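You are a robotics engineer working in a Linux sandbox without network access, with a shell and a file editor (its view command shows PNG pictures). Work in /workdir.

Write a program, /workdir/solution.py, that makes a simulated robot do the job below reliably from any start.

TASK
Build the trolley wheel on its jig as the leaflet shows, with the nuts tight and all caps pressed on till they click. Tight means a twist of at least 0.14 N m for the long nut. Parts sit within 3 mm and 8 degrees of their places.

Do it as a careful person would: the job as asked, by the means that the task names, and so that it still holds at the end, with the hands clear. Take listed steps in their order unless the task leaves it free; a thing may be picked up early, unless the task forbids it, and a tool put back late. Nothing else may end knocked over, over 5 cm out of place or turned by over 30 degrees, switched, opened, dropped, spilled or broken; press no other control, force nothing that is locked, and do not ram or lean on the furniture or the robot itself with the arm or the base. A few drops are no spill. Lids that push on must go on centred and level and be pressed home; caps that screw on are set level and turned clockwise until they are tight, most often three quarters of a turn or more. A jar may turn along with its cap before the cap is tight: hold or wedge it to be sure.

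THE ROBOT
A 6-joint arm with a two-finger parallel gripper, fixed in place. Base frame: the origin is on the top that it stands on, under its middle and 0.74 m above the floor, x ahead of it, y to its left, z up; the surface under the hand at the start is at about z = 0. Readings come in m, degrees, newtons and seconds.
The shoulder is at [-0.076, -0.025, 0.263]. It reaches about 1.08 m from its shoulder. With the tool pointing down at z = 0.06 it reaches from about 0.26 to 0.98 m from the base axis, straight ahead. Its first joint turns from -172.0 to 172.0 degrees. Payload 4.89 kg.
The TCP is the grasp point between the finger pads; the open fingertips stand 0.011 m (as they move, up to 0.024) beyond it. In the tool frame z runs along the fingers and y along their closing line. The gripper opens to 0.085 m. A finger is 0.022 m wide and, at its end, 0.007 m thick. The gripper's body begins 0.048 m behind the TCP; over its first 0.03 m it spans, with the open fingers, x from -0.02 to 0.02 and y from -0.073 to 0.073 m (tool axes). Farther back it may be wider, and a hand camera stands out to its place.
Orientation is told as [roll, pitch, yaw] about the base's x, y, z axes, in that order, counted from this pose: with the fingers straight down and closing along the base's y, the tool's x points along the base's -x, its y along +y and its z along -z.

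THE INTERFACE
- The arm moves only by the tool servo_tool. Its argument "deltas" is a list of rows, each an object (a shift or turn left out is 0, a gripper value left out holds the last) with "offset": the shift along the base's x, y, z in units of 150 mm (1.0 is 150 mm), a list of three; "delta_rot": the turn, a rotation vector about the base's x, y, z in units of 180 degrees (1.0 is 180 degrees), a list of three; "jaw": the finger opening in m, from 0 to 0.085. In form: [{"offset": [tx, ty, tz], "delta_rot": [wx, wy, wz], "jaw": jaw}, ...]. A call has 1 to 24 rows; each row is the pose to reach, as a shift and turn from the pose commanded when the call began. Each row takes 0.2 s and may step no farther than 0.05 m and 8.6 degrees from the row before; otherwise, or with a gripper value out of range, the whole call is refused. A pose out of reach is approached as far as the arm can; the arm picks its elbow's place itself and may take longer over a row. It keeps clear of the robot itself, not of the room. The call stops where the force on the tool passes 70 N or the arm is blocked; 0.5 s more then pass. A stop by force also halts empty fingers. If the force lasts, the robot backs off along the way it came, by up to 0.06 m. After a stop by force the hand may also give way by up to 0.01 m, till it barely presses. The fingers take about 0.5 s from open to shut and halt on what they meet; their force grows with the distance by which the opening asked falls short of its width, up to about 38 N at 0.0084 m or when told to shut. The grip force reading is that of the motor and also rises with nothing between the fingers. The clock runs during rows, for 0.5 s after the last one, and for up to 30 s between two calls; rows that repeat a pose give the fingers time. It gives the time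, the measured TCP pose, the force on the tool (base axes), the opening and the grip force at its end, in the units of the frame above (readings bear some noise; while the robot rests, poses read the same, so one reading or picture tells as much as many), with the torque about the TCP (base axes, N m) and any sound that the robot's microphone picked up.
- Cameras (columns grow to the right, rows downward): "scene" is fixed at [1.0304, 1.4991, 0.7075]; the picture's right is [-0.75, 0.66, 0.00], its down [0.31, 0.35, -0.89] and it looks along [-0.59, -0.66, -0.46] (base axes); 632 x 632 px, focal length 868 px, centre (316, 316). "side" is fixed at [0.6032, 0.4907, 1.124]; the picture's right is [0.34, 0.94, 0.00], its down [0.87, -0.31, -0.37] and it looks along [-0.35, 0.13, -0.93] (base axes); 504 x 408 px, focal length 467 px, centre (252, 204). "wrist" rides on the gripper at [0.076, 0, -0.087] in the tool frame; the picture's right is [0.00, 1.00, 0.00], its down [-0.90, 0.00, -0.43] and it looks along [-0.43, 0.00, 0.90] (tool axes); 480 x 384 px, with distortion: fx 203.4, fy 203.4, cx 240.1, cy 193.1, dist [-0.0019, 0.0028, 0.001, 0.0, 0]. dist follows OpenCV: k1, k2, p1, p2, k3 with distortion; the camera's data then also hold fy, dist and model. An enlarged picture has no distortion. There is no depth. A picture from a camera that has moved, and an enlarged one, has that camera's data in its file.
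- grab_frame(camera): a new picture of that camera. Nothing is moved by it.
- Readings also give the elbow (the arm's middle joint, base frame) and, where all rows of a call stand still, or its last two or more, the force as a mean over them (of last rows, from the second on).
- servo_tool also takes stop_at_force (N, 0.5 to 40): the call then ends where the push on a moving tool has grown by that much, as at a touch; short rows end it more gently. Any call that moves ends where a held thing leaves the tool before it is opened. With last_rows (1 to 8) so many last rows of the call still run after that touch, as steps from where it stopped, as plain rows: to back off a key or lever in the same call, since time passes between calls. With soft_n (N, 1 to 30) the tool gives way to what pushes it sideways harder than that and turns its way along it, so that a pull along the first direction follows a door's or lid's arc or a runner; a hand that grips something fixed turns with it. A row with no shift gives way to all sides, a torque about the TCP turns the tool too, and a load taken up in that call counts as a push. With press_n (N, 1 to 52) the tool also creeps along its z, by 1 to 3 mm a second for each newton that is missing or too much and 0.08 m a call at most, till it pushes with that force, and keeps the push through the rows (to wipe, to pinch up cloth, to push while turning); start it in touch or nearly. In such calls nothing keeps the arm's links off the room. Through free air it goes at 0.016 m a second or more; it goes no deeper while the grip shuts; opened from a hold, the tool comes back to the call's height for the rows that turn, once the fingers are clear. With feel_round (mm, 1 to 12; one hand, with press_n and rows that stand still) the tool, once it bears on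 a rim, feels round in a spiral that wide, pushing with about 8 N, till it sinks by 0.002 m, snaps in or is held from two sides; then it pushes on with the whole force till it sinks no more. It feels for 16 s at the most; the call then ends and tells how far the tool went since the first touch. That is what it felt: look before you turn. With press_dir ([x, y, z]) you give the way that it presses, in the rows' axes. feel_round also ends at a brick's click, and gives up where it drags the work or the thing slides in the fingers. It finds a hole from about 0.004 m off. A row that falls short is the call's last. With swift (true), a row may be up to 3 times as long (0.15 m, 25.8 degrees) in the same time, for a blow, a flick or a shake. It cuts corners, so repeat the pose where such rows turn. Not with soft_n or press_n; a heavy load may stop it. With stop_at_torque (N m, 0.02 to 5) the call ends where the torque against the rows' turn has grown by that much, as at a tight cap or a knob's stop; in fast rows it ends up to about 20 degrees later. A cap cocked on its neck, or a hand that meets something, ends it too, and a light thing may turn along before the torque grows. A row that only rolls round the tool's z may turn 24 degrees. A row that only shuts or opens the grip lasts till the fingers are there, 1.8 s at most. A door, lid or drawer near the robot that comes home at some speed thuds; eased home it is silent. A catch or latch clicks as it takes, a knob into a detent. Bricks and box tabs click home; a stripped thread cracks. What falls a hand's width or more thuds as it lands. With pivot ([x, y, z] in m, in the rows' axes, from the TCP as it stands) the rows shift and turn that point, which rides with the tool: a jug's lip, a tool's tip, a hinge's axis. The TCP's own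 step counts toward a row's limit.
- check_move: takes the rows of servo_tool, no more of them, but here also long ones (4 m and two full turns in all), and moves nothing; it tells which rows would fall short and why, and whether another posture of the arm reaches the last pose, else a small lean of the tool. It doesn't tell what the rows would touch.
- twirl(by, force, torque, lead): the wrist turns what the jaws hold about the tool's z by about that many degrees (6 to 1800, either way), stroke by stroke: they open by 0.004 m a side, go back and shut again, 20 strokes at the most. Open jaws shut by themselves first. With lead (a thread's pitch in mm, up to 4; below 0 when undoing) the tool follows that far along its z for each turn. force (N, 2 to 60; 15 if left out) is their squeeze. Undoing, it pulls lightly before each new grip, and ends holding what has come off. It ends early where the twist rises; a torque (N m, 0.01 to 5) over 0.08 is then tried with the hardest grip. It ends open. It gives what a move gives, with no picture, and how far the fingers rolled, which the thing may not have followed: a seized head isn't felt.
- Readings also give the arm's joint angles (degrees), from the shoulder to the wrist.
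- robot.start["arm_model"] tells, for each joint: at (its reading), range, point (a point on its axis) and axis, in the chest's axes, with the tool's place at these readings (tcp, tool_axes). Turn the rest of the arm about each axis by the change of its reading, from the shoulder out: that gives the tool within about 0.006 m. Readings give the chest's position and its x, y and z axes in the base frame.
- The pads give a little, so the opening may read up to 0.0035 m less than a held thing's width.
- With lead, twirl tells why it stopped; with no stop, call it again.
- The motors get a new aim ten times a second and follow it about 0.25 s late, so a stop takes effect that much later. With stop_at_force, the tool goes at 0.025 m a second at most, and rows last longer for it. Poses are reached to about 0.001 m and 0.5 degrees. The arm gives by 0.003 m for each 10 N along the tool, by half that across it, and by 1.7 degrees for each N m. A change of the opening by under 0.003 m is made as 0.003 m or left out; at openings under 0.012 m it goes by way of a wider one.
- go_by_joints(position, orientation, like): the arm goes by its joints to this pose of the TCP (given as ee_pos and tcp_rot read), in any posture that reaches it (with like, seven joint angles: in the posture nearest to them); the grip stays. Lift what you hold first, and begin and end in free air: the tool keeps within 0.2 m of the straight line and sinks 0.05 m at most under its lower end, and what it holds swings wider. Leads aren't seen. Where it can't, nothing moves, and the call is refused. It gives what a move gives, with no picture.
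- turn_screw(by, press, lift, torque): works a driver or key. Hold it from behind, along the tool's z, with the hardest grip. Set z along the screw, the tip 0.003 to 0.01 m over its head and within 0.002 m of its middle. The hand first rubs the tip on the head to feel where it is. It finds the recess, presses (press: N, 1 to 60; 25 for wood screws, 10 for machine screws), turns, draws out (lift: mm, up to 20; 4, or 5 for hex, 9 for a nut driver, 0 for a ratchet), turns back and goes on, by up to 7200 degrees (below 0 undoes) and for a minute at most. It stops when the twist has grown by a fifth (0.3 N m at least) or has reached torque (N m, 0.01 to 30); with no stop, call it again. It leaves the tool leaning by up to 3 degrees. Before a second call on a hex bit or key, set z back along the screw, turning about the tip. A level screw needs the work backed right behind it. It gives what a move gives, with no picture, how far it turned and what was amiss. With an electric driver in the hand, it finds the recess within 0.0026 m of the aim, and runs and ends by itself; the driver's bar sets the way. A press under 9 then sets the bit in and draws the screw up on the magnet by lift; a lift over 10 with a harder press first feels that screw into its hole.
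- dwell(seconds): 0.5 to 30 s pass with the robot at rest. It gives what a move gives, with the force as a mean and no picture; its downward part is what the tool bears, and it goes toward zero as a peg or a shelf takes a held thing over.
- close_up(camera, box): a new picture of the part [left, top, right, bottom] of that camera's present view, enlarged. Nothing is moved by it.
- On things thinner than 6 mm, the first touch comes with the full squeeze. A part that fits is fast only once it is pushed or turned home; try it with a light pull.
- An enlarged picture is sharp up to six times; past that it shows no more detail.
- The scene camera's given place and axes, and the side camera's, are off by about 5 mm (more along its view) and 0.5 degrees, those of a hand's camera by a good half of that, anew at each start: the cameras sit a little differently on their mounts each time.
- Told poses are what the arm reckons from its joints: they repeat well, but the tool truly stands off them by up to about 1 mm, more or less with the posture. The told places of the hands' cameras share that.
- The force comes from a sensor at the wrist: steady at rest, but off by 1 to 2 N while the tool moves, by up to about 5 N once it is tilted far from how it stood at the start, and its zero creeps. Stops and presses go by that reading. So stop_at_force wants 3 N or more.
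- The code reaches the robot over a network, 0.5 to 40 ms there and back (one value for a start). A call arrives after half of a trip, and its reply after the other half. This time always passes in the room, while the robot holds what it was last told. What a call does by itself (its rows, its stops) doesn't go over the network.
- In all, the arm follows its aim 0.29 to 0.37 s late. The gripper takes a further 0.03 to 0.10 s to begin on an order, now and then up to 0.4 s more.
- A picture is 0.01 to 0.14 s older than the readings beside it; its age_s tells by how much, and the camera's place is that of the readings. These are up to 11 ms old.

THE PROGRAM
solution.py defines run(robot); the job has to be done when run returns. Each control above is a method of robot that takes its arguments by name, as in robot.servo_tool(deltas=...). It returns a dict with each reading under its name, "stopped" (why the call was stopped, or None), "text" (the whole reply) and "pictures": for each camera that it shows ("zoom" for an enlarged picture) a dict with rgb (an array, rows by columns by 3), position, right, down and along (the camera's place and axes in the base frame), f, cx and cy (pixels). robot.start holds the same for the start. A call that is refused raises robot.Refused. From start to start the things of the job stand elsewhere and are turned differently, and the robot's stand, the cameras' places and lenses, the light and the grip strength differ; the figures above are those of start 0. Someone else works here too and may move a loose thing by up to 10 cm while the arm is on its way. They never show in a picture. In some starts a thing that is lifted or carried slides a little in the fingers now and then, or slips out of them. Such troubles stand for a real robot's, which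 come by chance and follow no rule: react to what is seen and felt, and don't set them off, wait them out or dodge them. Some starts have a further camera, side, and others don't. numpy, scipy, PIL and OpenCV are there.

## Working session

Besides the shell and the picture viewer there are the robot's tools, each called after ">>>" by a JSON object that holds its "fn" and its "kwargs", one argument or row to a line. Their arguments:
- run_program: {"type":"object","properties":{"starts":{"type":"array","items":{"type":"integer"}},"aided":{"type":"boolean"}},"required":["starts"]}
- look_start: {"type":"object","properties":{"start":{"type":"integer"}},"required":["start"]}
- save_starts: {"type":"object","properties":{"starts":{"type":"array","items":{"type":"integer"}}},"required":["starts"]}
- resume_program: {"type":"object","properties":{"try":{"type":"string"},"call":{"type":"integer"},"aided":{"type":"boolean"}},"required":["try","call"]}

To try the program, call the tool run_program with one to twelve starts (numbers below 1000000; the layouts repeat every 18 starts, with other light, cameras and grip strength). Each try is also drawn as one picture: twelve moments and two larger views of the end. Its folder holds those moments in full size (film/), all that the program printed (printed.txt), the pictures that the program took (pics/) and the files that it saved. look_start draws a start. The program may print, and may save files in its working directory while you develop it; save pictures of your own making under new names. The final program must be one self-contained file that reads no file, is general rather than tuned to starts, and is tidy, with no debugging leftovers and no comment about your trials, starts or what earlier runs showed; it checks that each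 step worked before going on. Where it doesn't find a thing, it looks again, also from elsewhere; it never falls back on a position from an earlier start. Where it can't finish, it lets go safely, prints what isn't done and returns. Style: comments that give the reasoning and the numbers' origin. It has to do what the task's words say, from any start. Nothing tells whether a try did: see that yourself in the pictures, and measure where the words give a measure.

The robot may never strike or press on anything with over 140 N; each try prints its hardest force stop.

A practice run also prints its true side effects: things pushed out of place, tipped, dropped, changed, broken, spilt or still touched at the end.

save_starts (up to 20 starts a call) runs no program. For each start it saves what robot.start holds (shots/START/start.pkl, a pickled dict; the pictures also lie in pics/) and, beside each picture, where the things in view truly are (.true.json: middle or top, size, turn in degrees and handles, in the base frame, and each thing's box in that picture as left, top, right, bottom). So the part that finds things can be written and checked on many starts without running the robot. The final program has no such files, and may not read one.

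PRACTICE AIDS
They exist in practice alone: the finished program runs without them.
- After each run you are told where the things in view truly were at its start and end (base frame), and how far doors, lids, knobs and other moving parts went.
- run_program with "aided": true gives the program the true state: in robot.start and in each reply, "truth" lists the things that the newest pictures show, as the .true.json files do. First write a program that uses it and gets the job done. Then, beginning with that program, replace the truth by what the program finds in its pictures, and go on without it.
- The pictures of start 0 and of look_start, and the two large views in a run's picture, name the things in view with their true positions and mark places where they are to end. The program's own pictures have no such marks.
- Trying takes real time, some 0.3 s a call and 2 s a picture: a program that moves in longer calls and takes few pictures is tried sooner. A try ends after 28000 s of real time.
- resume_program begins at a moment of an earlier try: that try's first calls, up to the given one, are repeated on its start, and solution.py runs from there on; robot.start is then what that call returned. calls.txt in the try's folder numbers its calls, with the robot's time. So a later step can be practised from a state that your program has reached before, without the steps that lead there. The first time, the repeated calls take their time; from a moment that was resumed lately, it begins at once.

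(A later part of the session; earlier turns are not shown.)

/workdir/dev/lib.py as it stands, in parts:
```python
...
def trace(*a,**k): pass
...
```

>>> {"fn": "run_program", "kwargs": {
  "starts": [18,19,20,21,22,23,25,28,29,30,31,32]
}}

```text
start 18: the program ran to its end; ended at 2608 s after 1422 calls; force stops 0; side effects: none; picture: runs/042_start18/film.png
truly, at the start (base frame, m): 
truly, at the end (base frame, m): studded hub middle [0.2, 0.5, 0.077], turned -90.0 degrees; sealed bearing middle [0.2, 0.5, 0.082], turned -95.0 degrees; sealed bearing middle [0.2, 0.5, 0.056], turned 53.0 degrees; spacer tube middle [0.2, 0.5, 0.069], turned 14.0 degrees; rim half middle [0.199, 0.5, 0.058], turned 90.0 degrees; rim half middle [0.2, 0.5, 0.076], turned 90.0 degrees; solid tyre middle [0.2, 0.501, 0.067], turned 141.0 degrees; flat washer middle [0.169, 0.532, 0.071], turned 48.0 degrees; flat washer middle [0.168, 0.469, 0.071], turned 129.0 degrees; flat washer middle [0.231, 0.531, 0.071], turned 49.0 degrees; flat washer middle [0.231, 0.469, 0.071], turned 8.0 degrees; long nut middle [0.169, 0.532, 0.085], turned -3.0 degrees; stud cap middle [0.231, 0.469, 0.107], turned 93.0 degrees; long nut middle [0.169, 0.469, 0.085], turned -5.0 degrees; stud cap middle [0.169, 0.469, 0.107], turned -138.0 degrees; long nut middle [0.231, 0.469, 0.085], turned -7.0 degrees
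[149 t905] Trying again: the washer slipped out of the fingers.
[305 t2608] finished

start 19: the program ran to its end; ended at 2665 s after 1538 calls; force stops 0; side effects: none; picture: runs/042_start19/film.png
truly, at the start (base frame, m): 
truly, at the end (base frame, m): studded hub middle [0.2, 0.501, 0.077], turned 180.0 degrees; sealed bearing middle [0.2, 0.5, 0.056], turned 33.0 degrees; sealed bearing middle [0.2, 0.5, 0.082], turned -150.0 degrees; spacer tube middle [0.2, 0.5, 0.069], turned -176.0 degrees; rim half middle [0.2, 0.501, 0.058], turned 180.0 degrees; rim half middle [0.2, 0.501, 0.076], turned -1.0 degrees; solid tyre middle [0.2, 0.501, 0.067], turned 113.0 degrees; flat washer middle [0.169, 0.531, 0.071], turned 152.0 degrees; flat washer middle [0.169, 0.469, 0.071], turned 89.0 degrees; flat washer middle [0.231, 0.531, 0.071], turned 89.0 degrees; flat washer middle [0.231, 0.47, 0.071], turned -78.0 degrees; long nut middle [0.169, 0.469, 0.085], turned -3.0 degrees; stud cap middle [0.231, 0.469, 0.107], turned -37.0 degrees; long nut middle [0.231, 0.469, 0.085], turned -13.0 degrees; stud cap middle [0.169, 0.532, 0.107], turned 20.0 degrees; long nut middle [0.231, 0.532, 0.085], turned -14.0 degrees
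[161 t1005] Trying again: the washer slipped out of the fingers.
[327 t2665] finished

start 20: the program ran to its end; ended at 3474 s after 1963 calls; force stops 2, the hardest at 94 N; side effects: none; picture: runs/042_start20/film.png
truly, at the start (base frame, m): 
truly, at the end (base frame, m): studded hub middle [0.5, -0.1, 0.077], turned -175.0 degrees; sealed bearing middle [0.5, -0.1, 0.06], turned 91.0 degrees; sealed bearing middle [0.5, -0.1, 0.087], turned 39.0 degrees; rim half middle [0.5, -0.099, 0.058], turned 5.0 degrees; rim half middle [0.5, -0.1, 0.076], turned 4.0 degrees; solid tyre middle [0.499, -0.099, 0.067], turned 14.0 degrees; flat washer middle [0.467, -0.071, 0.071], turned 43.0 degrees; flat washer middle [0.471, -0.133, 0.071], turned -86.0 degrees; flat washer middle [0.529, -0.066, 0.071], turned 54.0 degrees; flat washer middle [0.533, -0.129, 0.071], turned 31.0 degrees; long nut middle [0.467, -0.071, 0.085], turned 139.0 degrees; stud cap middle [0.472, -0.133, 0.107], turned -116.0 degrees; long nut middle [0.472, -0.133, 0.085], turned -97.0 degrees; stud cap middle [0.467, -0.071, 0.107], turned 128.0 degrees; long nut middle [0.529, -0.066, 0.085], turned -94.0 degrees; stud cap middle [0.529, -0.066, 0.107], turned 123.0 degrees
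[39 t159] Trying again: the long nut slipped out of the fingers.
[91 t409] Trying again: the bearing has moved.
[276 t1903] Trying again: the long nut slipped out of the fingers.
[288 t1969] Trying again: the fingers met something beside the long nut.
[288 t1972] Trying again: the arm didn't get to [ 0.609 -0.029  0.095]: out of reach.
[288 t1974] Trying again: the arm didn't get to [ 0.609 -0.026  0.114]: stopped in row 3: the force on the tool passed its limit at 94 N (the readings are from after the stop); the commanded pose is now the measured one.
[315 t2139] Trying again: the long nut wouldn't go on.
[350 t2529] Trying again: the long nut slipped out of the fingers.
[430 t3220] Trying again: the hub cap slipped out of the fingers.
[436 t3253] Trying again: the fingers met something beside the hub cap.
[436 t3256] Trying again: the arm didn't get to [ 0.574 -0.194  0.087]: stopped in row 3: the force on the tool passed its limit at 90 N (the readings are from after the stop); the commanded pose is now the measured one.
[442 t3309] Trying again: the hub cap slipped out of the fingers.
[464 t3474] finished

start 21: the program ran to its end; ended at 2564 s after 1434 calls; force stops 0; side effects: none; picture: runs/042_start21/film.png
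truly, at the start (base frame, m): 
truly, at the end (base frame, m): studded hub middle [0.2, 0.45, 0.077], turned 0.0 degrees; sealed bearing middle [0.2, 0.45, 0.056], turned -57.0 degrees; sealed bearing middle [0.2, 0.45, 0.082], turned -64.0 degrees; spacer tube middle [0.2, 0.45, 0.069], turned -34.0 degrees; rim half middle [0.199, 0.45, 0.058], turned 89.0 degrees; rim half middle [0.2, 0.451, 0.076], turned -91.0 degrees; solid tyre middle [0.2, 0.45, 0.067], turned 128.0 degrees; flat washer middle [0.169, 0.481, 0.071], turned -143.0 degrees; flat washer middle [0.169, 0.419, 0.071], turned 114.0 degrees; flat washer middle [0.232, 0.481, 0.071], turned 48.0 degrees; flat washer middle [0.231, 0.418, 0.071], turned -6.0 degrees; long nut middle [0.168, 0.419, 0.085], turned -11.0 degrees; stud cap middle [0.231, 0.419, 0.107], turned 15.0 degrees; long nut middle [0.231, 0.481, 0.085], turned 1.0 degrees; stud cap middle [0.231, 0.481, 0.107], turned 159.0 degrees; long nut middle [0.231, 0.419, 0.085], turned -9.0 degrees
[304 t2564] finished

start 22: the program ran to its end; ended at 3327 s after 2760 calls; force stops 0; side effects: none; picture: runs/042_start22/film.png
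truly, at the start (base frame, m): 
truly, at the end (base frame, m): studded hub middle [0.2, 0.5, 0.077], turned 90.0 degrees; sealed bearing middle [0.2, 0.5, 0.082], turned -63.0 degrees; sealed bearing middle [0.2, 0.5, 0.056], turned 8.0 degrees; spacer tube middle [0.2, 0.5, 0.069], turned -41.0 degrees; rim half middle [0.199, 0.501, 0.058], turned 90.0 degrees; rim half middle [0.2, 0.501, 0.076], turned -90.0 degrees; solid tyre middle [0.2, 0.501, 0.067], turned 120.0 degrees; flat washer middle [0.169, 0.47, 0.072], turned 69.0 degrees; flat washer middle [0.231, 0.531, 0.072], turned 89.0 degrees; flat washer middle [0.214, 0.545, 0.072], turned 86.0 degrees; flat washer middle [0.168, 0.531, 0.072], turned -140.0 degrees; long nut middle [0.361, 0.569, 0.009], turned 155.0 degrees; stud cap middle [0.291, 0.352, 0.009], turned -47.0 degrees; long nut middle [0.159, 0.8, 0.009], turned -61.0 degrees; stud cap middle [0.048, 0.573, 0.009], turned 99.0 degrees; long nut middle [0.05, 0.65, 0.009], turned 137.0 degrees
[31 t99] Trying again: the long nut slipped out of the fingers.
[180 t1007] Trying again: the washer slipped out of the fingers.
[296 t1262] Trying again: the washer slipped out of the fingers.
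[415 t1518] Trying again: the washer slipped out of the fingers.
[540 t1820] Trying again: no washer is to be seen.
[657 t2048] Trying again: no washer is to be seen.
[772 t2269] Trying again: no washer is to be seen.
[887 t2515] Trying again: no washer is to be seen.
[946 t2635] Trying again: the washer isn't where it was.
[1061 t2870] Trying again: no washer is to be seen.
[1174 t3096] Trying again: no washer is to be seen.
[1290 t3322] Trying again: no washer is to be seen.
[1290 t3322] Stopped: the washer couldn't be mounted. Not mounted: washer, long nut, long nut, long nut, long nut, stud cap, stud cap, stud cap, stud cap, hub cap.
[1290 t3327] finished

start 23: the program ran to its end; ended at 2661 s after 1485 calls; force stops 0; side effects: none; picture: runs/042_start23/film.png
truly, at the start (base frame, m): 
truly, at the end (base frame, m): studded hub middle [0.2, 0.5, 0.077], turned 0.0 degrees; sealed bearing middle [0.2, 0.5, 0.056], turned 114.0 degrees; spacer tube middle [0.2, 0.5, 0.069], turned 118.0 degrees; rim half middle [0.199, 0.5, 0.058], turned 90.0 degrees; rim half middle [0.199, 0.5, 0.076], turned -90.0 degrees; solid tyre middle [0.199, 0.5, 0.067], turned 139.0 degrees; flat washer middle [0.169, 0.531, 0.071], turned 152.0 degrees; flat washer middle [0.168, 0.469, 0.071], turned 63.0 degrees; flat washer middle [0.231, 0.532, 0.071], turned -131.0 degrees; flat washer middle [0.231, 0.469, 0.071], turned 17.0 degrees; long nut middle [0.231, 0.531, 0.085], turned -4.0 degrees; stud cap middle [0.231, 0.531, 0.107], turned -11.0 degrees; long nut middle [0.169, 0.531, 0.085], turned -6.0 degrees; stud cap middle [0.169, 0.531, 0.107], turned -71.0 degrees; long nut middle [0.231, 0.469, 0.085], turned -7.0 degrees; stud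 cap middle [0.169, 0.469, 0.107], turned 79.0 degrees
[313 t2661] finished

start 25: the program ran to its end; ended at 3609 s after 2184 calls; force stops 0; side effects: none; picture: runs/042_start25/film.png
truly, at the start (base frame, m): studded hub middle [0.097, 0.606, 0.031], turned 168.0 degrees; sealed bearing middle [0.082, 0.458, 0.004], turned 37.0 degrees; sealed bearing middle [0.347, 0.583, 0.004], turned -163.0 degrees; spacer tube middle [0.395, 0.354, 0.009], turned 157.0 degrees; rim half middle [0.128, 0.915, 0.009], turned 101.0 degrees; rim half middle [0.336, 0.933, 0.009], turned 116.0 degrees; solid tyre middle [0.119, 0.233, 0.025], turned 91.0 degrees; flat washer middle [0.367, 0.653, 0.019], turned 90.0 degrees; flat washer middle [0.319, 0.653, 0.019], turned 90.0 degrees; flat washer middle [0.271, 0.653, 0.019], turned 90.0 degrees; flat washer middle [0.223, 0.653, 0.019], turned 90.0 degrees; long nut middle [0.339, 0.786, 0.009], turned -83.0 degrees; stud cap middle [0.147, 0.717, 0.009], turned -82.0 degrees; long nut middle [0.317, 0.349, 0.009], turned -19.0 degrees; stud cap middle [0.276, 0.577, 0.009], turned -153.0 degrees; long nut middle [0.345, 0.453, 0.009], turned -91.0 degrees
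truly, at the end (base frame, m): studded hub middle [0.2, 0.5, 0.077], turned -180.0 degrees; sealed bearing middle [0.2, 0.5, 0.056], turned 27.0 degrees; sealed bearing middle [0.2, 0.5, 0.082], turned -124.0 degrees; spacer tube middle [0.2, 0.5, 0.069], turned -172.0 degrees; rim half middle [0.199, 0.5, 0.058], turned 90.0 degrees; rim half middle [0.199, 0.5, 0.076], turned 90.0 degrees; solid tyre middle [0.199, 0.5, 0.067], turned 100.0 degrees; flat washer middle [0.168, 0.532, 0.071], turned -18.0 degrees; flat washer middle [0.168, 0.469, 0.071], turned 70.0 degrees; flat washer middle [0.23, 0.531, 0.071], turned 49.0 degrees; flat washer middle [0.231, 0.469, 0.071], turned 72.0 degrees; long nut middle [0.168, 0.531, 0.085], turned 51.0 degrees; stud cap middle [0.169, 0.469, 0.107], turned -53.0 degrees; long nut middle [0.169, 0.469, 0.085], turned -9.0 degrees; stud cap middle [0.231, 0.469, 0.107], turned -154.0 degrees; long nut middle [0.231, 0.531, 0.085], turned -10.0 degrees
[105 t614] Trying again: the fingers shut to 0.0129 m, not on the long nut.
[131 t706] Trying again: the long nut slipped out of the fingers.
[153 t804] Trying again: the long nut slipped out of the fingers.
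[177 t904] Trying again: the long nut slipped out of the fingers.
[199 t1000] Trying again: the long nut slipped out of the fingers.
[221 t1097] Trying again: the long nut slipped out of the fingers.
[285 t1444] Trying again: the fingers shut to 0.0119 m, not on the washer.
[307 t1525] Trying again: the washer slipped out of the fingers.
[326 t1598] Trying again: the fingers shut to 0.0112 m, not on the washer.
[419 t2651] Trying again: the long nut wouldn't go on.
[504 t3354] Trying again: the hub cap isn't where it was.
[509 t3387] Trying again: the hub cap isn't where it was.
[514 t3418] Trying again: the hub cap isn't where it was.
[519 t3450] Trying again: the hub cap isn't where it was.
[524 t3482] Trying again: the hub cap isn't where it was.
[529 t3512] Trying again: the hub cap isn't where it was.
[546 t3609] finished

start 28: the program ran to its end; ended at 2613 s after 1431 calls; force stops 0; side effects: none; picture: runs/042_start28/film.png
truly, at the start (base frame, m): studded hub middle [0.092, 0.696, 0.031], turned -8.0 degrees; sealed bearing middle [0.363, 0.584, 0.004], turned -87.0 degrees; sealed bearing middle [0.072, 0.395, 0.004], turned 158.0 degrees; spacer tube middle [0.409, 0.392, 0.009], turned -164.0 degrees; rim half middle [0.08, 0.91, 0.009], turned 119.0 degrees; rim half middle [0.322, 0.946, 0.009], turned 33.0 degrees; solid tyre middle [0.286, 0.174, 0.025], turned 85.0 degrees; flat washer middle [0.367, 0.653, 0.019], turned 90.0 degrees; flat washer middle [0.319, 0.653, 0.019], turned 90.0 degrees; flat washer middle [0.271, 0.653, 0.019], turned 90.0 degrees; flat washer middle [0.223, 0.653, 0.019], turned 90.0 degrees; long nut middle [0.134, 0.589, 0.009], turned 58.0 degrees; stud cap middle [0.281, 0.385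, 0.009], turned 105.0 degrees; long nut middle [0.316, 0.538, 0.009], turned 125.0 degrees; stud cap middle [0.192, 0.405, 0.009], turned 29.0 degrees; long nut middle [0.091, 0.547, 0.009], turned 69.0 degrees
truly, at the end (base frame, m): studded hub middle [0.2, 0.5, 0.077], turned -1.0 degrees; sealed bearing middle [0.2, 0.5, 0.082], turned -47.0 degrees; spacer tube middle [0.2, 0.5, 0.069], turned -133.0 degrees; rim half middle [0.2, 0.5, 0.058], turned 89.0 degrees; rim half middle [0.2, 0.5, 0.076], turned -1.0 degrees; solid tyre middle [0.2, 0.5, 0.067], turned 135.0 degrees; flat washer middle [0.168, 0.532, 0.071], turned 139.0 degrees; flat washer middle [0.168, 0.469, 0.071], turned -141.0 degrees; flat washer middle [0.231, 0.53, 0.071], turned 49.0 degrees; flat washer middle [0.231, 0.469, 0.071], turned 153.0 degrees; long nut middle [0.169, 0.532, 0.085], turned -4.0 degrees; stud cap middle [0.231, 0.531, 0.107], turned 76.0 degrees; long nut middle [0.168, 0.469, 0.085], turned -2.0 degrees; stud cap middle [0.231, 0.469, 0.107], turned 27.0 degrees; long nut middle [0.231, 0.469, 0.085], turned -7.0 degrees; stud cap middle [0.168, 0.469, 0.107], turned 105.0 degrees
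[314 t2613] finished

start 29: the program ran to its end; ended at 2713 s after 1549 calls; force stops 0; side effects: none; picture: runs/042_start29/film.png
truly, at the start (base frame, m): 
truly, at the end (base frame, m): studded hub middle [0.2, 0.5, 0.077], turned 90.0 degrees; sealed bearing middle [0.2, 0.5, 0.082], turned -87.0 degrees; sealed bearing middle [0.2, 0.5, 0.056], turned 7.0 degrees; spacer tube middle [0.2, 0.5, 0.069], turned -17.0 degrees; rim half middle [0.199, 0.501, 0.058], turned 90.0 degrees; rim half middle [0.199, 0.501, 0.076], turned -90.0 degrees; solid tyre middle [0.199, 0.501, 0.067], turned 143.0 degrees; flat washer middle [0.169, 0.469, 0.071], turned 130.0 degrees; flat washer middle [0.23, 0.532, 0.071], turned -24.0 degrees; flat washer middle [0.168, 0.531, 0.071], turned 162.0 degrees; flat washer middle [0.23, 0.47, 0.071], turned 159.0 degrees; long nut middle [0.169, 0.469, 0.085], turned -1.0 degrees; stud cap middle [0.169, 0.469, 0.107], turned -71.0 degrees; long nut middle [0.231, 0.532, 0.085], turned -10.0 degrees; stud cap middle [0.231, 0.532, 0.107], turned 93.0 degrees; long nut middle [0.231, 0.469, 0.085], turned -11.0 degrees
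[63 t208] Trying again: the bearing has moved.
[363 t2713] finished

start 30: the program ran to its end; ended at 2847 s after 1662 calls; force stops 0; side effects: none; picture: runs/042_start30/film.png
truly, at the start (base frame, m): 
truly, at the end (base frame, m): studded hub middle [0.1, 0.5, 0.077], turned 90.0 degrees; sealed bearing middle [0.1, 0.5, 0.056], turned 10.0 degrees; sealed bearing middle [0.1, 0.5, 0.082], turned 168.0 degrees; spacer tube middle [0.1, 0.5, 0.069], turned 138.0 degrees; rim half middle [0.099, 0.5, 0.058], turned 90.0 degrees; rim half middle [0.1, 0.501, 0.076], turned 89.0 degrees; solid tyre middle [0.1, 0.501, 0.067], turned 116.0 degrees; flat washer middle [0.069, 0.469, 0.071], turned 130.0 degrees; flat washer middle [0.131, 0.532, 0.071], turned 111.0 degrees; flat washer middle [0.131, 0.47, 0.071], turned 18.0 degrees; flat washer middle [0.068, 0.531, 0.071], turned -163.0 degrees; long nut middle [0.068, 0.531, 0.085], turned -5.0 degrees; stud cap middle [0.069, 0.469, 0.107], turned -73.0 degrees; long nut middle [0.131, 0.469, 0.085], turned -4.0 degrees; stud cap middle [0.131, 0.469, 0.107], turned -82.0 degrees; long nut middle [0.131, 0.532, 0.085], turned -5.0 degrees
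[150 t933] Trying again: the fingers shut to 0.0120 m, not on the washer.
[168 t993] Trying again: the washer slipped out of the fingers.
[191 t1052] Trying again: the washer slipped out of the fingers.
[373 t2847] finished

start 31: the program ran to its end; ended at 3112 s after 1733 calls; force stops 0; side effects: none; picture: runs/042_start31/film.png
truly, at the start (base frame, m): 
truly, at the end (base frame, m): studded hub middle [0.2, 0.5, 0.077], turned 179.0 degrees; sealed bearing middle [0.2, 0.5, 0.082], turned 103.0 degrees; sealed bearing middle [0.2, 0.5, 0.056], turned -15.0 degrees; spacer tube middle [0.2, 0.5, 0.069], turned 54.0 degrees; rim half middle [0.2, 0.501, 0.058], turned 89.0 degrees; rim half middle [0.201, 0.501, 0.076], turned -1.0 degrees; solid tyre middle [0.2, 0.501, 0.067], turned 117.0 degrees; flat washer middle [0.169, 0.532, 0.071], turned 163.0 degrees; flat washer middle [0.169, 0.47, 0.071], turned 92.0 degrees; flat washer middle [0.231, 0.532, 0.071], turned 49.0 degrees; flat washer middle [0.231, 0.47, 0.071], turned 166.0 degrees; long nut middle [0.168, 0.47, 0.085], turned -7.0 degrees; stud cap middle [0.169, 0.532, 0.107], turned -171.0 degrees; long nut middle [0.169, 0.532, 0.085], turned -4.0 degrees; stud cap middle [0.231, 0.469, 0.107], turned -96.0 degrees; long nut middle [0.231, 0.531, 0.085], turned -13.0 degrees
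[71 t424] Trying again: the lower rim half slipped out of the fingers.
[99 t498] Trying again: the hub cap isn't where it was.
[127 t578] Trying again: the hub cap isn't where it was.
[155 t657] Trying again: the hub cap isn't where it was.
[184 t736] Trying again: the hub cap isn't where it was.
[427 t2868] Trying again: the hub cap isn't where it was.
[436 t2915] Trying again: the hub cap isn't where it was.
[441 t2944] Trying again: the hub cap isn't where it was.
[446 t2976] Trying again: the hub cap isn't where it was.
[451 t3009] Trying again: the hub cap isn't where it was.
[456 t3041] Trying again: the hub cap isn't where it was.
[461 t3072] Trying again: the hub cap isn't where it was.
[466 t3104] Trying again: the hub cap isn't where it was.
[466 t3104] Stopped: the hub cap couldn't be mounted. Not mounted: hub cap.
[466 t3112] finished

start 32: the program ran to its end; ended at 2520 s after 1369 calls; force stops 0; side effects: none; picture: runs/042_start32/film.png
truly, at the start (base frame, m): 
truly, at the end (base frame, m): studded hub middle [0.2, 0.5, 0.077], turned 89.0 degrees; sealed bearing middle [0.2, 0.5, 0.082], turned 26.0 degrees; sealed bearing middle [0.2, 0.5, 0.056], turned -97.0 degrees; spacer tube middle [0.2, 0.5, 0.069], turned 74.0 degrees; rim half middle [0.2, 0.5, 0.058], turned 89.0 degrees; rim half middle [0.2, 0.5, 0.076], turned 179.0 degrees; solid tyre middle [0.2, 0.5, 0.067], turned 122.0 degrees; flat washer middle [0.17, 0.531, 0.071], turned 49.0 degrees; flat washer middle [0.168, 0.469, 0.071], turned -42.0 degrees; flat washer middle [0.232, 0.531, 0.071], turned 48.0 degrees; flat washer middle [0.231, 0.469, 0.071], turned 93.0 degrees; long nut middle [0.169, 0.532, 0.085], turned -7.0 degrees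; stud cap middle [0.231, 0.531, 0.107], turned 39.0 degrees; long nut middle [0.231, 0.469, 0.085], turned -129.0 degrees; stud cap middle [0.169, 0.469, 0.107], turned -128.0 degrees; long nut middle [0.169, 0.469, 0.085], turned -7.0 degrees
[291 t2520] finished
```

```bash
cd /workdir && cat > dev/st.sh <<'E'
#!/bin/bash
# dev/st.sh run step [lines]: the trace of one step
sed -n "/=== step $2 /,/=== step $(($2+1)) /p" /workdir/runs/$1/trace.txt | grep -v " scan " | sed -E 's/ +t=[0-9]+$//' | cut -c1-135 | head -${3:-30}; echo
E
chmod +x dev/st.sh; dev/st.sh 042_start20 3 34 | tail -22; grep -B9 -A4 "met something" runs/042_start20/trace.txt | grep -v " scan " | cut -c1-130; dev/st.sh 042_start31 19 8; grep "hub cap" runs/042_start31/trace.txt | head -4 | cut -c1-120; dev/st.sh 042_start25 19 6
```

```text
=== step 3 bearing clock 594 call 408
  [132] inspect bearing [739.7, 38.8, 0.0] yaw 0.2 tilt 0.0 m=0.97
  [134] glance bearing [739.9, 39.4, -0.0] yaw 0.4 tilt 0.0 m=0.99
   down [0.6 0.1 0.2] cost 1.4229560936958782e-07
  [135] held bearing [740.5, 39.7, 27.5] yaw 0.4 tilt 0.1 m=0.97
   held d [-0.1  0.9  0.4] rot [-0.1  0.1  0. ] w 27.9
  [136] held bearing [499.8, -100.3, 101.2] yaw 10.1 tilt 0.4 m=0.99
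   held d [ 0.2 -0.4  0.1] rot [ 0.1  0.2 -0. ] w 27.9
  [137] wheel hub [500.1, -100.2, 45.5] yaw 44.9 tilt 0.0 m=0.91
   insert bearing short 4.7 err [ 0.1 -0.   0. ] [-0.  -0.4  4.7] [0.9 0.4 0.9]
   pushed 4.183665440206895e-06 [-0.06  0.67 17.97]
  [138] on bearing [500.8, -100.9, 90.9] yaw 44.9 tilt 2.0 m=0.98
   on: colour 0.31 depth 0.9 off 1.1
   press touch 100.4 level 92.7 
   press touch 92.7 level 85.8 
   !! servo_tool stopped in row 3: the held thing left the tool; the commanded pose is now the measured one
   press touch 86.2 level 86.2 
  [140] wheel hub [500.2, -100.3, 45.5] yaw 44.9 tilt 0.0 m=0.88
=== step 4 lower rim half clock 691 call 480

  [285] inspect long nut [596.1, -49.9, 8.5] yaw -210.4 tilt 90.0 m=0.79  t=190
  [287] glance long nut [596.4, -49.9, 7.7] yaw -210.5 tilt 90.0 m=1.00  t=190
   down [ 0.5 -0.3 33.1] cost 3.469446951953614e-16
#### Trying again: the fingers met something beside the long nut.
#### Trying again: the arm didn't get to [ 0.609 -0.029  0.095]: out of reach.
   !! servo_tool stopped in row 3: the force on the tool passed its limit at 94 N (the readings are from after the stop); the comm
#### Trying again: the arm didn't get to [ 0.609 -0.026  0.114]: stopped in row 3: the force on the tool passed its limit at 94 N 
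  [288] on long nut [468.6, -65.8, 77.8] yaw 63.7 tilt 0.8 m=0.39  t=191
--
   held d [-0.1  0.  -0.8] rot [ 0.1 -0.1 -0. ] w 47.3
   !! servo_tool stopped in row 7: the held thing left the tool; the commanded pose is now the measured one
#### Trying again: the hub cap slipped out of the fingers.
  [430] on hub cap [503.9, -99.0, 68.2] yaw 43.5 tilt 2.0 m=0.21  t=260
   on: colour 0.10 depth 9.4 off 4.1
  [433] inspect hub cap [568.8, -184.6, 24.0] yaw -179.9 tilt 180.0 m=0.83  t=263
  [435] glance hub cap [569.4, -184.8, 23.0] yaw -179.9 tilt 180.0 m=0.44  t=264
   down [-0.8  0.2 22.8] cost 5.0
#### Trying again: the fingers met something beside the hub cap.
   !! servo_tool stopped in row 3: the force on the tool passed its limit at 90 N (the readings are from after the stop); the comm
#### Trying again: the arm didn't get to [ 0.574 -0.194  0.087]: stopped in row 3: the force on the tool passed its limit at 90 N 
  [436] on hub cap [496.4, -99.3, 85.0] yaw 43.4 tilt 0.3 m=0.20  t=264
   on: colour 0.08 depth -4.7 off 3.6
=== step 19 hub cap clock 2850 call 1589
  [425] inspect hub cap [54.7, 948.2, 23.7] yaw -180.4 tilt 90.0 m=0.03
#### Trying again: the hub cap isn't where it was.
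  [427] on hub cap [203.9, 497.5, 71.2] yaw 44.4 tilt 1.5 m=0.24
   on: colour 0.06 depth 8.0 off 4.5
  [434] inspect hub cap [50.2, 947.2, 23.7] yaw -179.4 tilt 90.0 m=0.00
#### Trying again: the hub cap isn't where it was.
  [436] on hub cap [197.3, 504.3, 68.8] yaw 44.5 tilt 3.1 m=0.21

  [9] scan hub cap [244.7, 326.4, 23.7] yaw -120.5 tilt 90.0 m=0.22  t=8
  [10] scan hub cap [29.5, 435.3, 0.0] yaw 0.0 tilt 0.0 m=0.16  t=9
  [11] scan hub cap [108.0, 322.1, 23.7] yaw 44.7 tilt 90.0 m=0.23  t=9
  [12] scan hub cap [61.2, 765.8, 23.7] yaw -32.4 tilt 90.0 m=0.65  t=10
=== step 19 hub cap clock 3344 call 2020
  [502] inspect hub cap [48.7, 778.9, 23.7] yaw -0.6 tilt 90.0 m=0.00
#### Trying again: the hub cap isn't where it was.
  [504] on hub cap [202.0, 503.4, 69.4] yaw 45.2 tilt 0.5 m=0.26
   on: colour 0.07 depth 7.9 off 4.1
  [507] inspect hub cap [37.5, 780.7, 23.7] yaw 0.9 tilt 90.0 m=0.00
```

```bash
cd /workdir; ls; wc -l src/*.py; cat src/10_head.py src/20_shapes.py
```

```text
__pycache__
dev
old
pics
runs
shots
solution.py
src
start0
tmp
   91 src/10_head.py
  194 src/20_shapes.py
  183 src/30_view.py
  174 src/40_arm.py
  110 src/45_jig.py
  404 src/50_bench.py
  314 src/60_hands.py
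  305 src/70_job.py
 1775 total
"""Build the trolley wheel on its jig."""
import heapq
from collections import namedtuple
from contextlib import suppress
from functools import cached_property
from itertools import product

import cv2
import numpy as np
from scipy.ndimage import binary_erosion
from scipy.optimize import least_squares
from scipy.spatial import cKDTree
from scipy.spatial.transform import Rotation

MM = 1e-3
DEG = np.pi / 180
X, Y, Z = np.eye(3)


# ---------------------------------------------------------------- poses (4 x 4 matrices)

def shift(x=0.0, y=0.0, z=0.0):
    pose = np.eye(4)
    pose[:3, 3] = x, y, z
    return pose


def turn(rotvec):
    pose = np.eye(4)
    pose[:3, :3] = Rotation.from_rotvec(rotvec).as_matrix()
    return pose


def spin(degrees):
    return turn(Z * degrees * DEG)


def apply(pose, points):
    return np.asarray(points) @ pose[:3, :3].T + pose[:3, 3]


def inverse(pose):
    return np.linalg.inv(pose)


def rotvec_of(pose):
    return Rotation.from_matrix(pose[:3, :3]).as_rotvec()


def nudged(pose, step):
    """The pose shifted by step[:3] and turned about its own origin by step[3:], in base axes."""
    return shift(*(pose[:3, 3] + step[:3])) @ turn(step[3:]) @ shift(*-pose[:3, 3]) @ pose


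def step_between(start, end):
    return np.r_[end[:3, 3] - start[:3, 3], rotvec_of(end @ inverse(start))]


def wrap(angle, period=360.0):
    return (angle + period / 2) % period - period / 2


def bearing_of(vector):
    return np.arctan2(vector[1], vector[0]) / DEG


def yaw_of(pose):
    return bearing_of(pose[:3, 1]) - 90


def tilt_of(pose):
    return np.arccos(np.clip(pose[2, 2], -1, 1)) / DEG


def apart(a, b):
    """Level distance between two poses."""
    return np.linalg.norm(a[:2, 3] - b[:2, 3])


def raised(pose, height):
    return shift(z=height) @ pose


TOOL_DOWN = np.diag([-1.0, 1.0, -1.0, 1.0])


def tool_pose(point, yaw, lean=0.0):
    """The fingers point down and, with a lean above 0, ahead: away from the camera's side."""
    return shift(*point) @ spin(yaw) @ turn(-Y * lean * DEG) @ TOOL_DOWN


# ---------------------------------------------------------------- the parts' shapes

class Shape:
    """A thing as the edges that a camera sees of it and as solids that hide edges or are in the way.

    Sizes are given in mm. The origin is the middle of the foot and z is the thing's axis.
    """
    CELL = 0.1  # mm, the grid on which a solid's section is drawn

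    def __init__(self, name, radius, height, symmetry=0):
        self.name, self.radius, self.height = name, radius * MM, height * MM
        self.symmetry = symmetry  # degrees after which it looks the same; 0 if it is round
        self.middle = np.array([0, 0, self.height / 2])
        self.size = np.hypot(self.radius, self.height / 2)
        self.small = self.size < 0.03
        self.points, self.tangents = np.zeros((0, 3)), np.zeros((0, 3))
        self.folds = np.zeros((0, 2, 3))  # a soft edge's two face normals; zero for a sharp one
        self.flanks, self.solids = np.zeros((0, 6)), []

    def _edge(self, points, tangents, folds=0.0):
        self.points = np.vstack([self.points, points * MM])
        self.tangents = np.vstack([self.tangents, tangents])
        self.folds = np.vstack([self.folds, np.broadcast_to(folds, (len(points), 2, 3))])

    def _section(self, polygon):
        cell = max(self.CELL, np.ptp(polygon) / 1500)
        low = polygon.min(0) - 2 * cell
        corners = np.round((polygon - low) / cell).astype(np.int32)
        grid = cv2.fillPoly(np.zeros(corners.max(0)[::-1] + 3, np.uint8), [corners], 1)
        grid = cv2.erode(grid, np.ones((3, 3), np.uint8)) > 0

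        def contains(a, b):
            col = np.clip((a / MM - low[0]) / cell + 0.5, 0, grid.shape[1] - 1).astype(int)
            row = np.clip((b / MM - low[1]) / cell + 0.5, 0, grid.shape[0] - 1).astype(int)
            return grid[row, col]
        return contains

    def rings(self, circles, at=((0, 0),), faces=((0, 0), (0, 0))):
        """Circular edges, each as (radius, height)."""
        for x, y in at:
            for radius, z in circles:
                out = np.pad(circle_of(1, int(np.clip(16 * radius ** 0.5, 24, 96))), ((0, 0), (0, 1)))
                folds = np.stack([outward * out + up * Z for outward, up in faces], 1)
                self._edge([x, y, z] + radius * out, np.cross(Z, out), folds)
        return self

    def lathe(self, profile, at=((0, 0),)):
        """A turned solid from its (radius, height) profile."""
        contains = self._section(np.array(profile, float))
        for x, y in at:
            self.solids.append(lambda p, x=x * MM, y=y * MM:
                               contains(np.hypot(p[..., 0] - x, p[..., 1] - y), p[..., 2]))
        return self

    def outline(self, profile, at=((0, 0),)):
        """A smooth stretch of a profile, which shows as an edge only where it turns out of sight."""
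        profile = np.array(profile, float)
        runs = np.diff(profile, axis=0)
        lengths = np.linalg.norm(runs, axis=1)
        normals = runs[:, ::-1] * [1, -1] / lengths[:, None]
        for start, run, length, normal in zip(profile, runs, lengths, normals):
            count = int(np.clip(length, 1, 10))
            for radius, z in start + run * (np.arange(count)[:, None] + 0.5) / count:
                self.flanks = np.vstack([self.flanks, *([*np.array([x, y, radius, z]) * MM, *normal] for x, y in at)])
        for corner, before, after in zip(profile[1:], normals, normals[1:]):
            self.rings([corner], at, (before, after))
        return self

    def line(self, a, b, count):
        a, b = np.array(a, float), np.array(b, float)
        along = np.linspace(0.12, 0.88, count)[:, None]
        self._edge(a + along * (b - a), np.tile((b - a) / np.linalg.norm(b - a), (count, 1)))

    def prism(self, polygon, bottom, top, levels=(), uprights=0, count=8):
        """An extruded solid, with edges round it at these levels."""
        polygon = np.array(polygon, float)
        contains = self._section(polygon)
        self.solids.append(lambda p: contains(p[..., 0], p[..., 1])
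                           & (p[..., 2] > (bottom + 0.1) * MM) & (p[..., 2] < (top - 0.1) * MM))
        for a, b in zip(polygon, np.roll(polygon, 1, 0)):
            for z in levels:
                self.line([*a, z], [*b, z], count)
            if uprights:
                self.line([*a, bottom], [*a, top], uprights)
        return self

    def contains(self, points):
        inside = np.linalg.norm(points - self.middle, axis=-1) < self.size
        near = points[inside]
        inside[inside] = np.any([solid(near) for solid in self.solids], axis=0)
        return inside

    @cached_property
    def skin(self):
        """Points all over the surface, at least 1 mm apart."""
        step = max(MM, self.size / 45)
        across = np.arange(-self.radius, self.radius + step, step)
        up = np.arange(self.height - 0.3 * MM, 0, -step)
        grid = np.stack(np.meshgrid(across, across, up), -1)
        solid = self.contains(grid)
        return grid[solid & ~binary_erosion(solid)]

    def edges(self, eye):
        """Edge points and their directions for an eye at this place in the thing's own frame."""
        facing = np.einsum("pfk,pk->pf", self.folds, eye - self.points)
        seen = facing.prod(1) <= 0
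        points, tangents = [self.points[seen]], [self.tangents[seen]]
        # A flank's silhouette is where its normal is square to the line of sight.
        x, y, radius, z, out, up = self.flanks.T
        with np.errstate(divide="ignore", invalid="ignore"):
            cosine = (out * radius - up * (eye[2] - z)) / (out * np.hypot(eye[0] - x, eye[1] - y))
        seen = np.abs(cosine) < 1
        for side in (1, -1):
            angle = np.arctan2(eye[1] - y, eye[0] - x) + side * np.arccos(np.clip(cosine, -1, 1))
            point = np.c_[x + radius * np.cos(angle), y + radius * np.sin(angle), z][seen]
            tangent = np.cross(np.c_[out * np.cos(angle), out * np.sin(angle), up][seen], point - eye)
            points.append(point)
            tangents.append(tangent / np.linalg.norm(tangent, axis=1, keepdims=True))
        return np.vstack(points), np.vstack(tangents)


def circle_of(radius, count):
    angles = np.linspace(0, 2 * np.pi, count, endpoint=False)
    return radius * np.c_[np.cos(angles), np.sin(angles)]


def rectangle(x, y):
    return [(-x, -y), (x, -y), (x, y), (-x, y)]


def tube(inner, outer, height, chamfer):
    return [(inner + chamfer, 0), (outer - chamfer, 0), (outer, chamfer), (outer, height - chamfer),
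            (outer - chamfer, height), (inner + chamfer, height), (inner, height - chamfer), (inner, chamfer)]


# All sizes come from circles and lines fitted to calibrated close-ups of the things.
STUDS = circle_of(44, 4)

JIG = Shape("jig", 85, 93, 90)
for _quarter in range(4):  # the yellow blocks; the slots between them lie along x and y
    _block = [(30, -16.3, 0), (45.7, -30.2, 0), (55, 0, 0), (45.7, 30.2, 0), (30, 16.3, 0)]
    JIG.prism(apply(spin(45 + 90 * _quarter), _block)[:, :2], 44, 54.5, [54.5])
JIG.prism(circle_of(83.5, 4), 0, 13).lathe([(0, 0), (30, 0), (30, 36), (56, 36), (56, 44), (0, 44)])
JIG.lathe([(0, 44), (6, 44), (6, 90.5), (4.4, 93), (0, 93)]).rings([(4.4, 93)])

RACK = Shape("washer rack", 115, 24, 180).prism(rectangle(67.5, 93), 0, 8, [8], count=20)
RACK.lathe([(0, 8), (7, 8), (7, 17), (4, 17), (4, 24), (0, 24)], [(-45.5, y) for y in (-73, -25, 23, 71)])

STAND = Shape("robot's plate", 280, 125).prism([(-120, -220), (160, -220), (160, 140), (-120, 140)], 80, 125)

# The room that the leaflet may take up: its foot is along x and it leans back by 31 degrees.
LEAFLET = Shape("leaflet", 500, 300)
LEAFLET.solids.append(lambda p: (np.abs(p[..., 0]) < 0.36) & (p[..., 1] > 0.6 * p[..., 2]) & (p[..., 1] < 0.25))

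HUB = Shape("hub", 56, 61, 90)
HUB.lathe([(6.2, 6), (20, 6), (20, 11), (56, 11), (56, 17), (55.4, 17.6), (20, 17.6), (20, 38.8), (18.8, 40),
           (15.4, 40), (14.2, 38.8), (14.2, 6.5), (6.2, 6.5)]).rings([(55.4, 17.6), (18.8, 40), (15.4, 40)])
HUB.lathe([(0, 17), (4, 17), (4, 59.5), (3, 61), (0, 61)], STUDS).outline([(4, 30), (4, 59)], STUDS)
HUB.rings([(3, 61)], STUDS)

BEARING = Shape("bearing", 14, 8).lathe(tube(6.1, 14, 8, 0.6))
BEARING.rings([(radius, z) for face in (0, 8) for radius, z in
               ((13.4, face), (12.3, face), (11.6, abs(face - 0.9)), (8.4, abs(face - 0.9)), (7.7, face), (6.8, face))])

SPACER = Shape("spacer", 9.5, 18).lathe(tube(6.3, 9.5, 18, 0.7)).outline([(9.5, 1), (9.5, 17)])
SPACER.rings([(8.8, 18), (7, 18), (9.5, 17.3), (9.5, 0.7), (8.8, 0), (7, 0)])

WASHER = Shape("washer", 11, 3).lathe(tube(4.5, 11, 3, 0.7)).rings([(10.3, 3), (5.2, 3), (10.3, 0), (5.2, 0)])

DISH = Shape("upper rim half", 75, 18, 90)
DISH.lathe([(20.4, 0), (64, 0), (65.7, 2), (65.7, 15), (74, 15), (75, 16), (75, 18), (62.5, 18), (62.5, 3), (20.4, 3)])
DISH.rings([(20.4, 3), (62.5, 18), (74.7, 18)]).rings([(4.75, 3)], STUDS)

DOME = Shape("lower rim half", 75, 18, 90)
DOME.lathe([(20.4, 18), (64.4, 18), (67, 15.2), (67, 3), (75, 3), (75, 0), (63, 0), (63, 15), (20.4, 15)])
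DOME.rings([(20.4, 18), (64.4, 18), (74.7, 3)]).rings([(4.75, 18)], STUDS)

_TYRE = [(78.9, 44), (76.3, 40), (69.5, 40), (67.7, 38), (67.5, 12), (69.5, 10), (76.3, 10), (78.9, 6), (88.5, 0),
         (102, 5.5), (107.2, 13.5), (110, 25), (107.2, 36.5), (102, 44.5), (88.5, 50), (78.9, 44)]
TYRE = Shape("tyre", 110, 50).lathe(_TYRE).outline(_TYRE).rings([(76.3, 40), (78.9, 44), (67.7, 38)])

NUT = Shape("long nut", 9.8, 24, 60).prism(circle_of(17 / 3 ** 0.5, 6), 0, 24, [0, 24], 12)
NUT.rings([(4.3, 24), (4.3, 0)])

_CAP = [(8.5, 0.3)] + [(8.5 * np.cos(t), 11.7 + 5.5 * np.sin(t)) for t in np.linspace(0, np.pi / 2, 9)]
STUD_CAP = Shape("stud cap", 8.5, 17.2).lathe([(0, 0), (8.5, 0), *_CAP]).outline(_CAP)
STUD_CAP.rings([(4.3, 0), (8.5, 0.3), (8.5, 8.7)])

_DOME = [(22.4 * t, 24 - 3.8 * t ** 2) for t in np.linspace(1, 0, 6)]
HUB_CAP = Shape("hub cap", 23.7, 24).lathe([(0, 0), (23.7, 0), (23.7, 17), *_DOME]).outline([(23.7, 1), (23.7, 17)])
HUB_CAP.rings([(20.2, 0), (21.2, 0), (23.7, 0.3), (23.7, 17), (22.4, 20.2)])
CAPS = (STUD_CAP, HUB_CAP)
```

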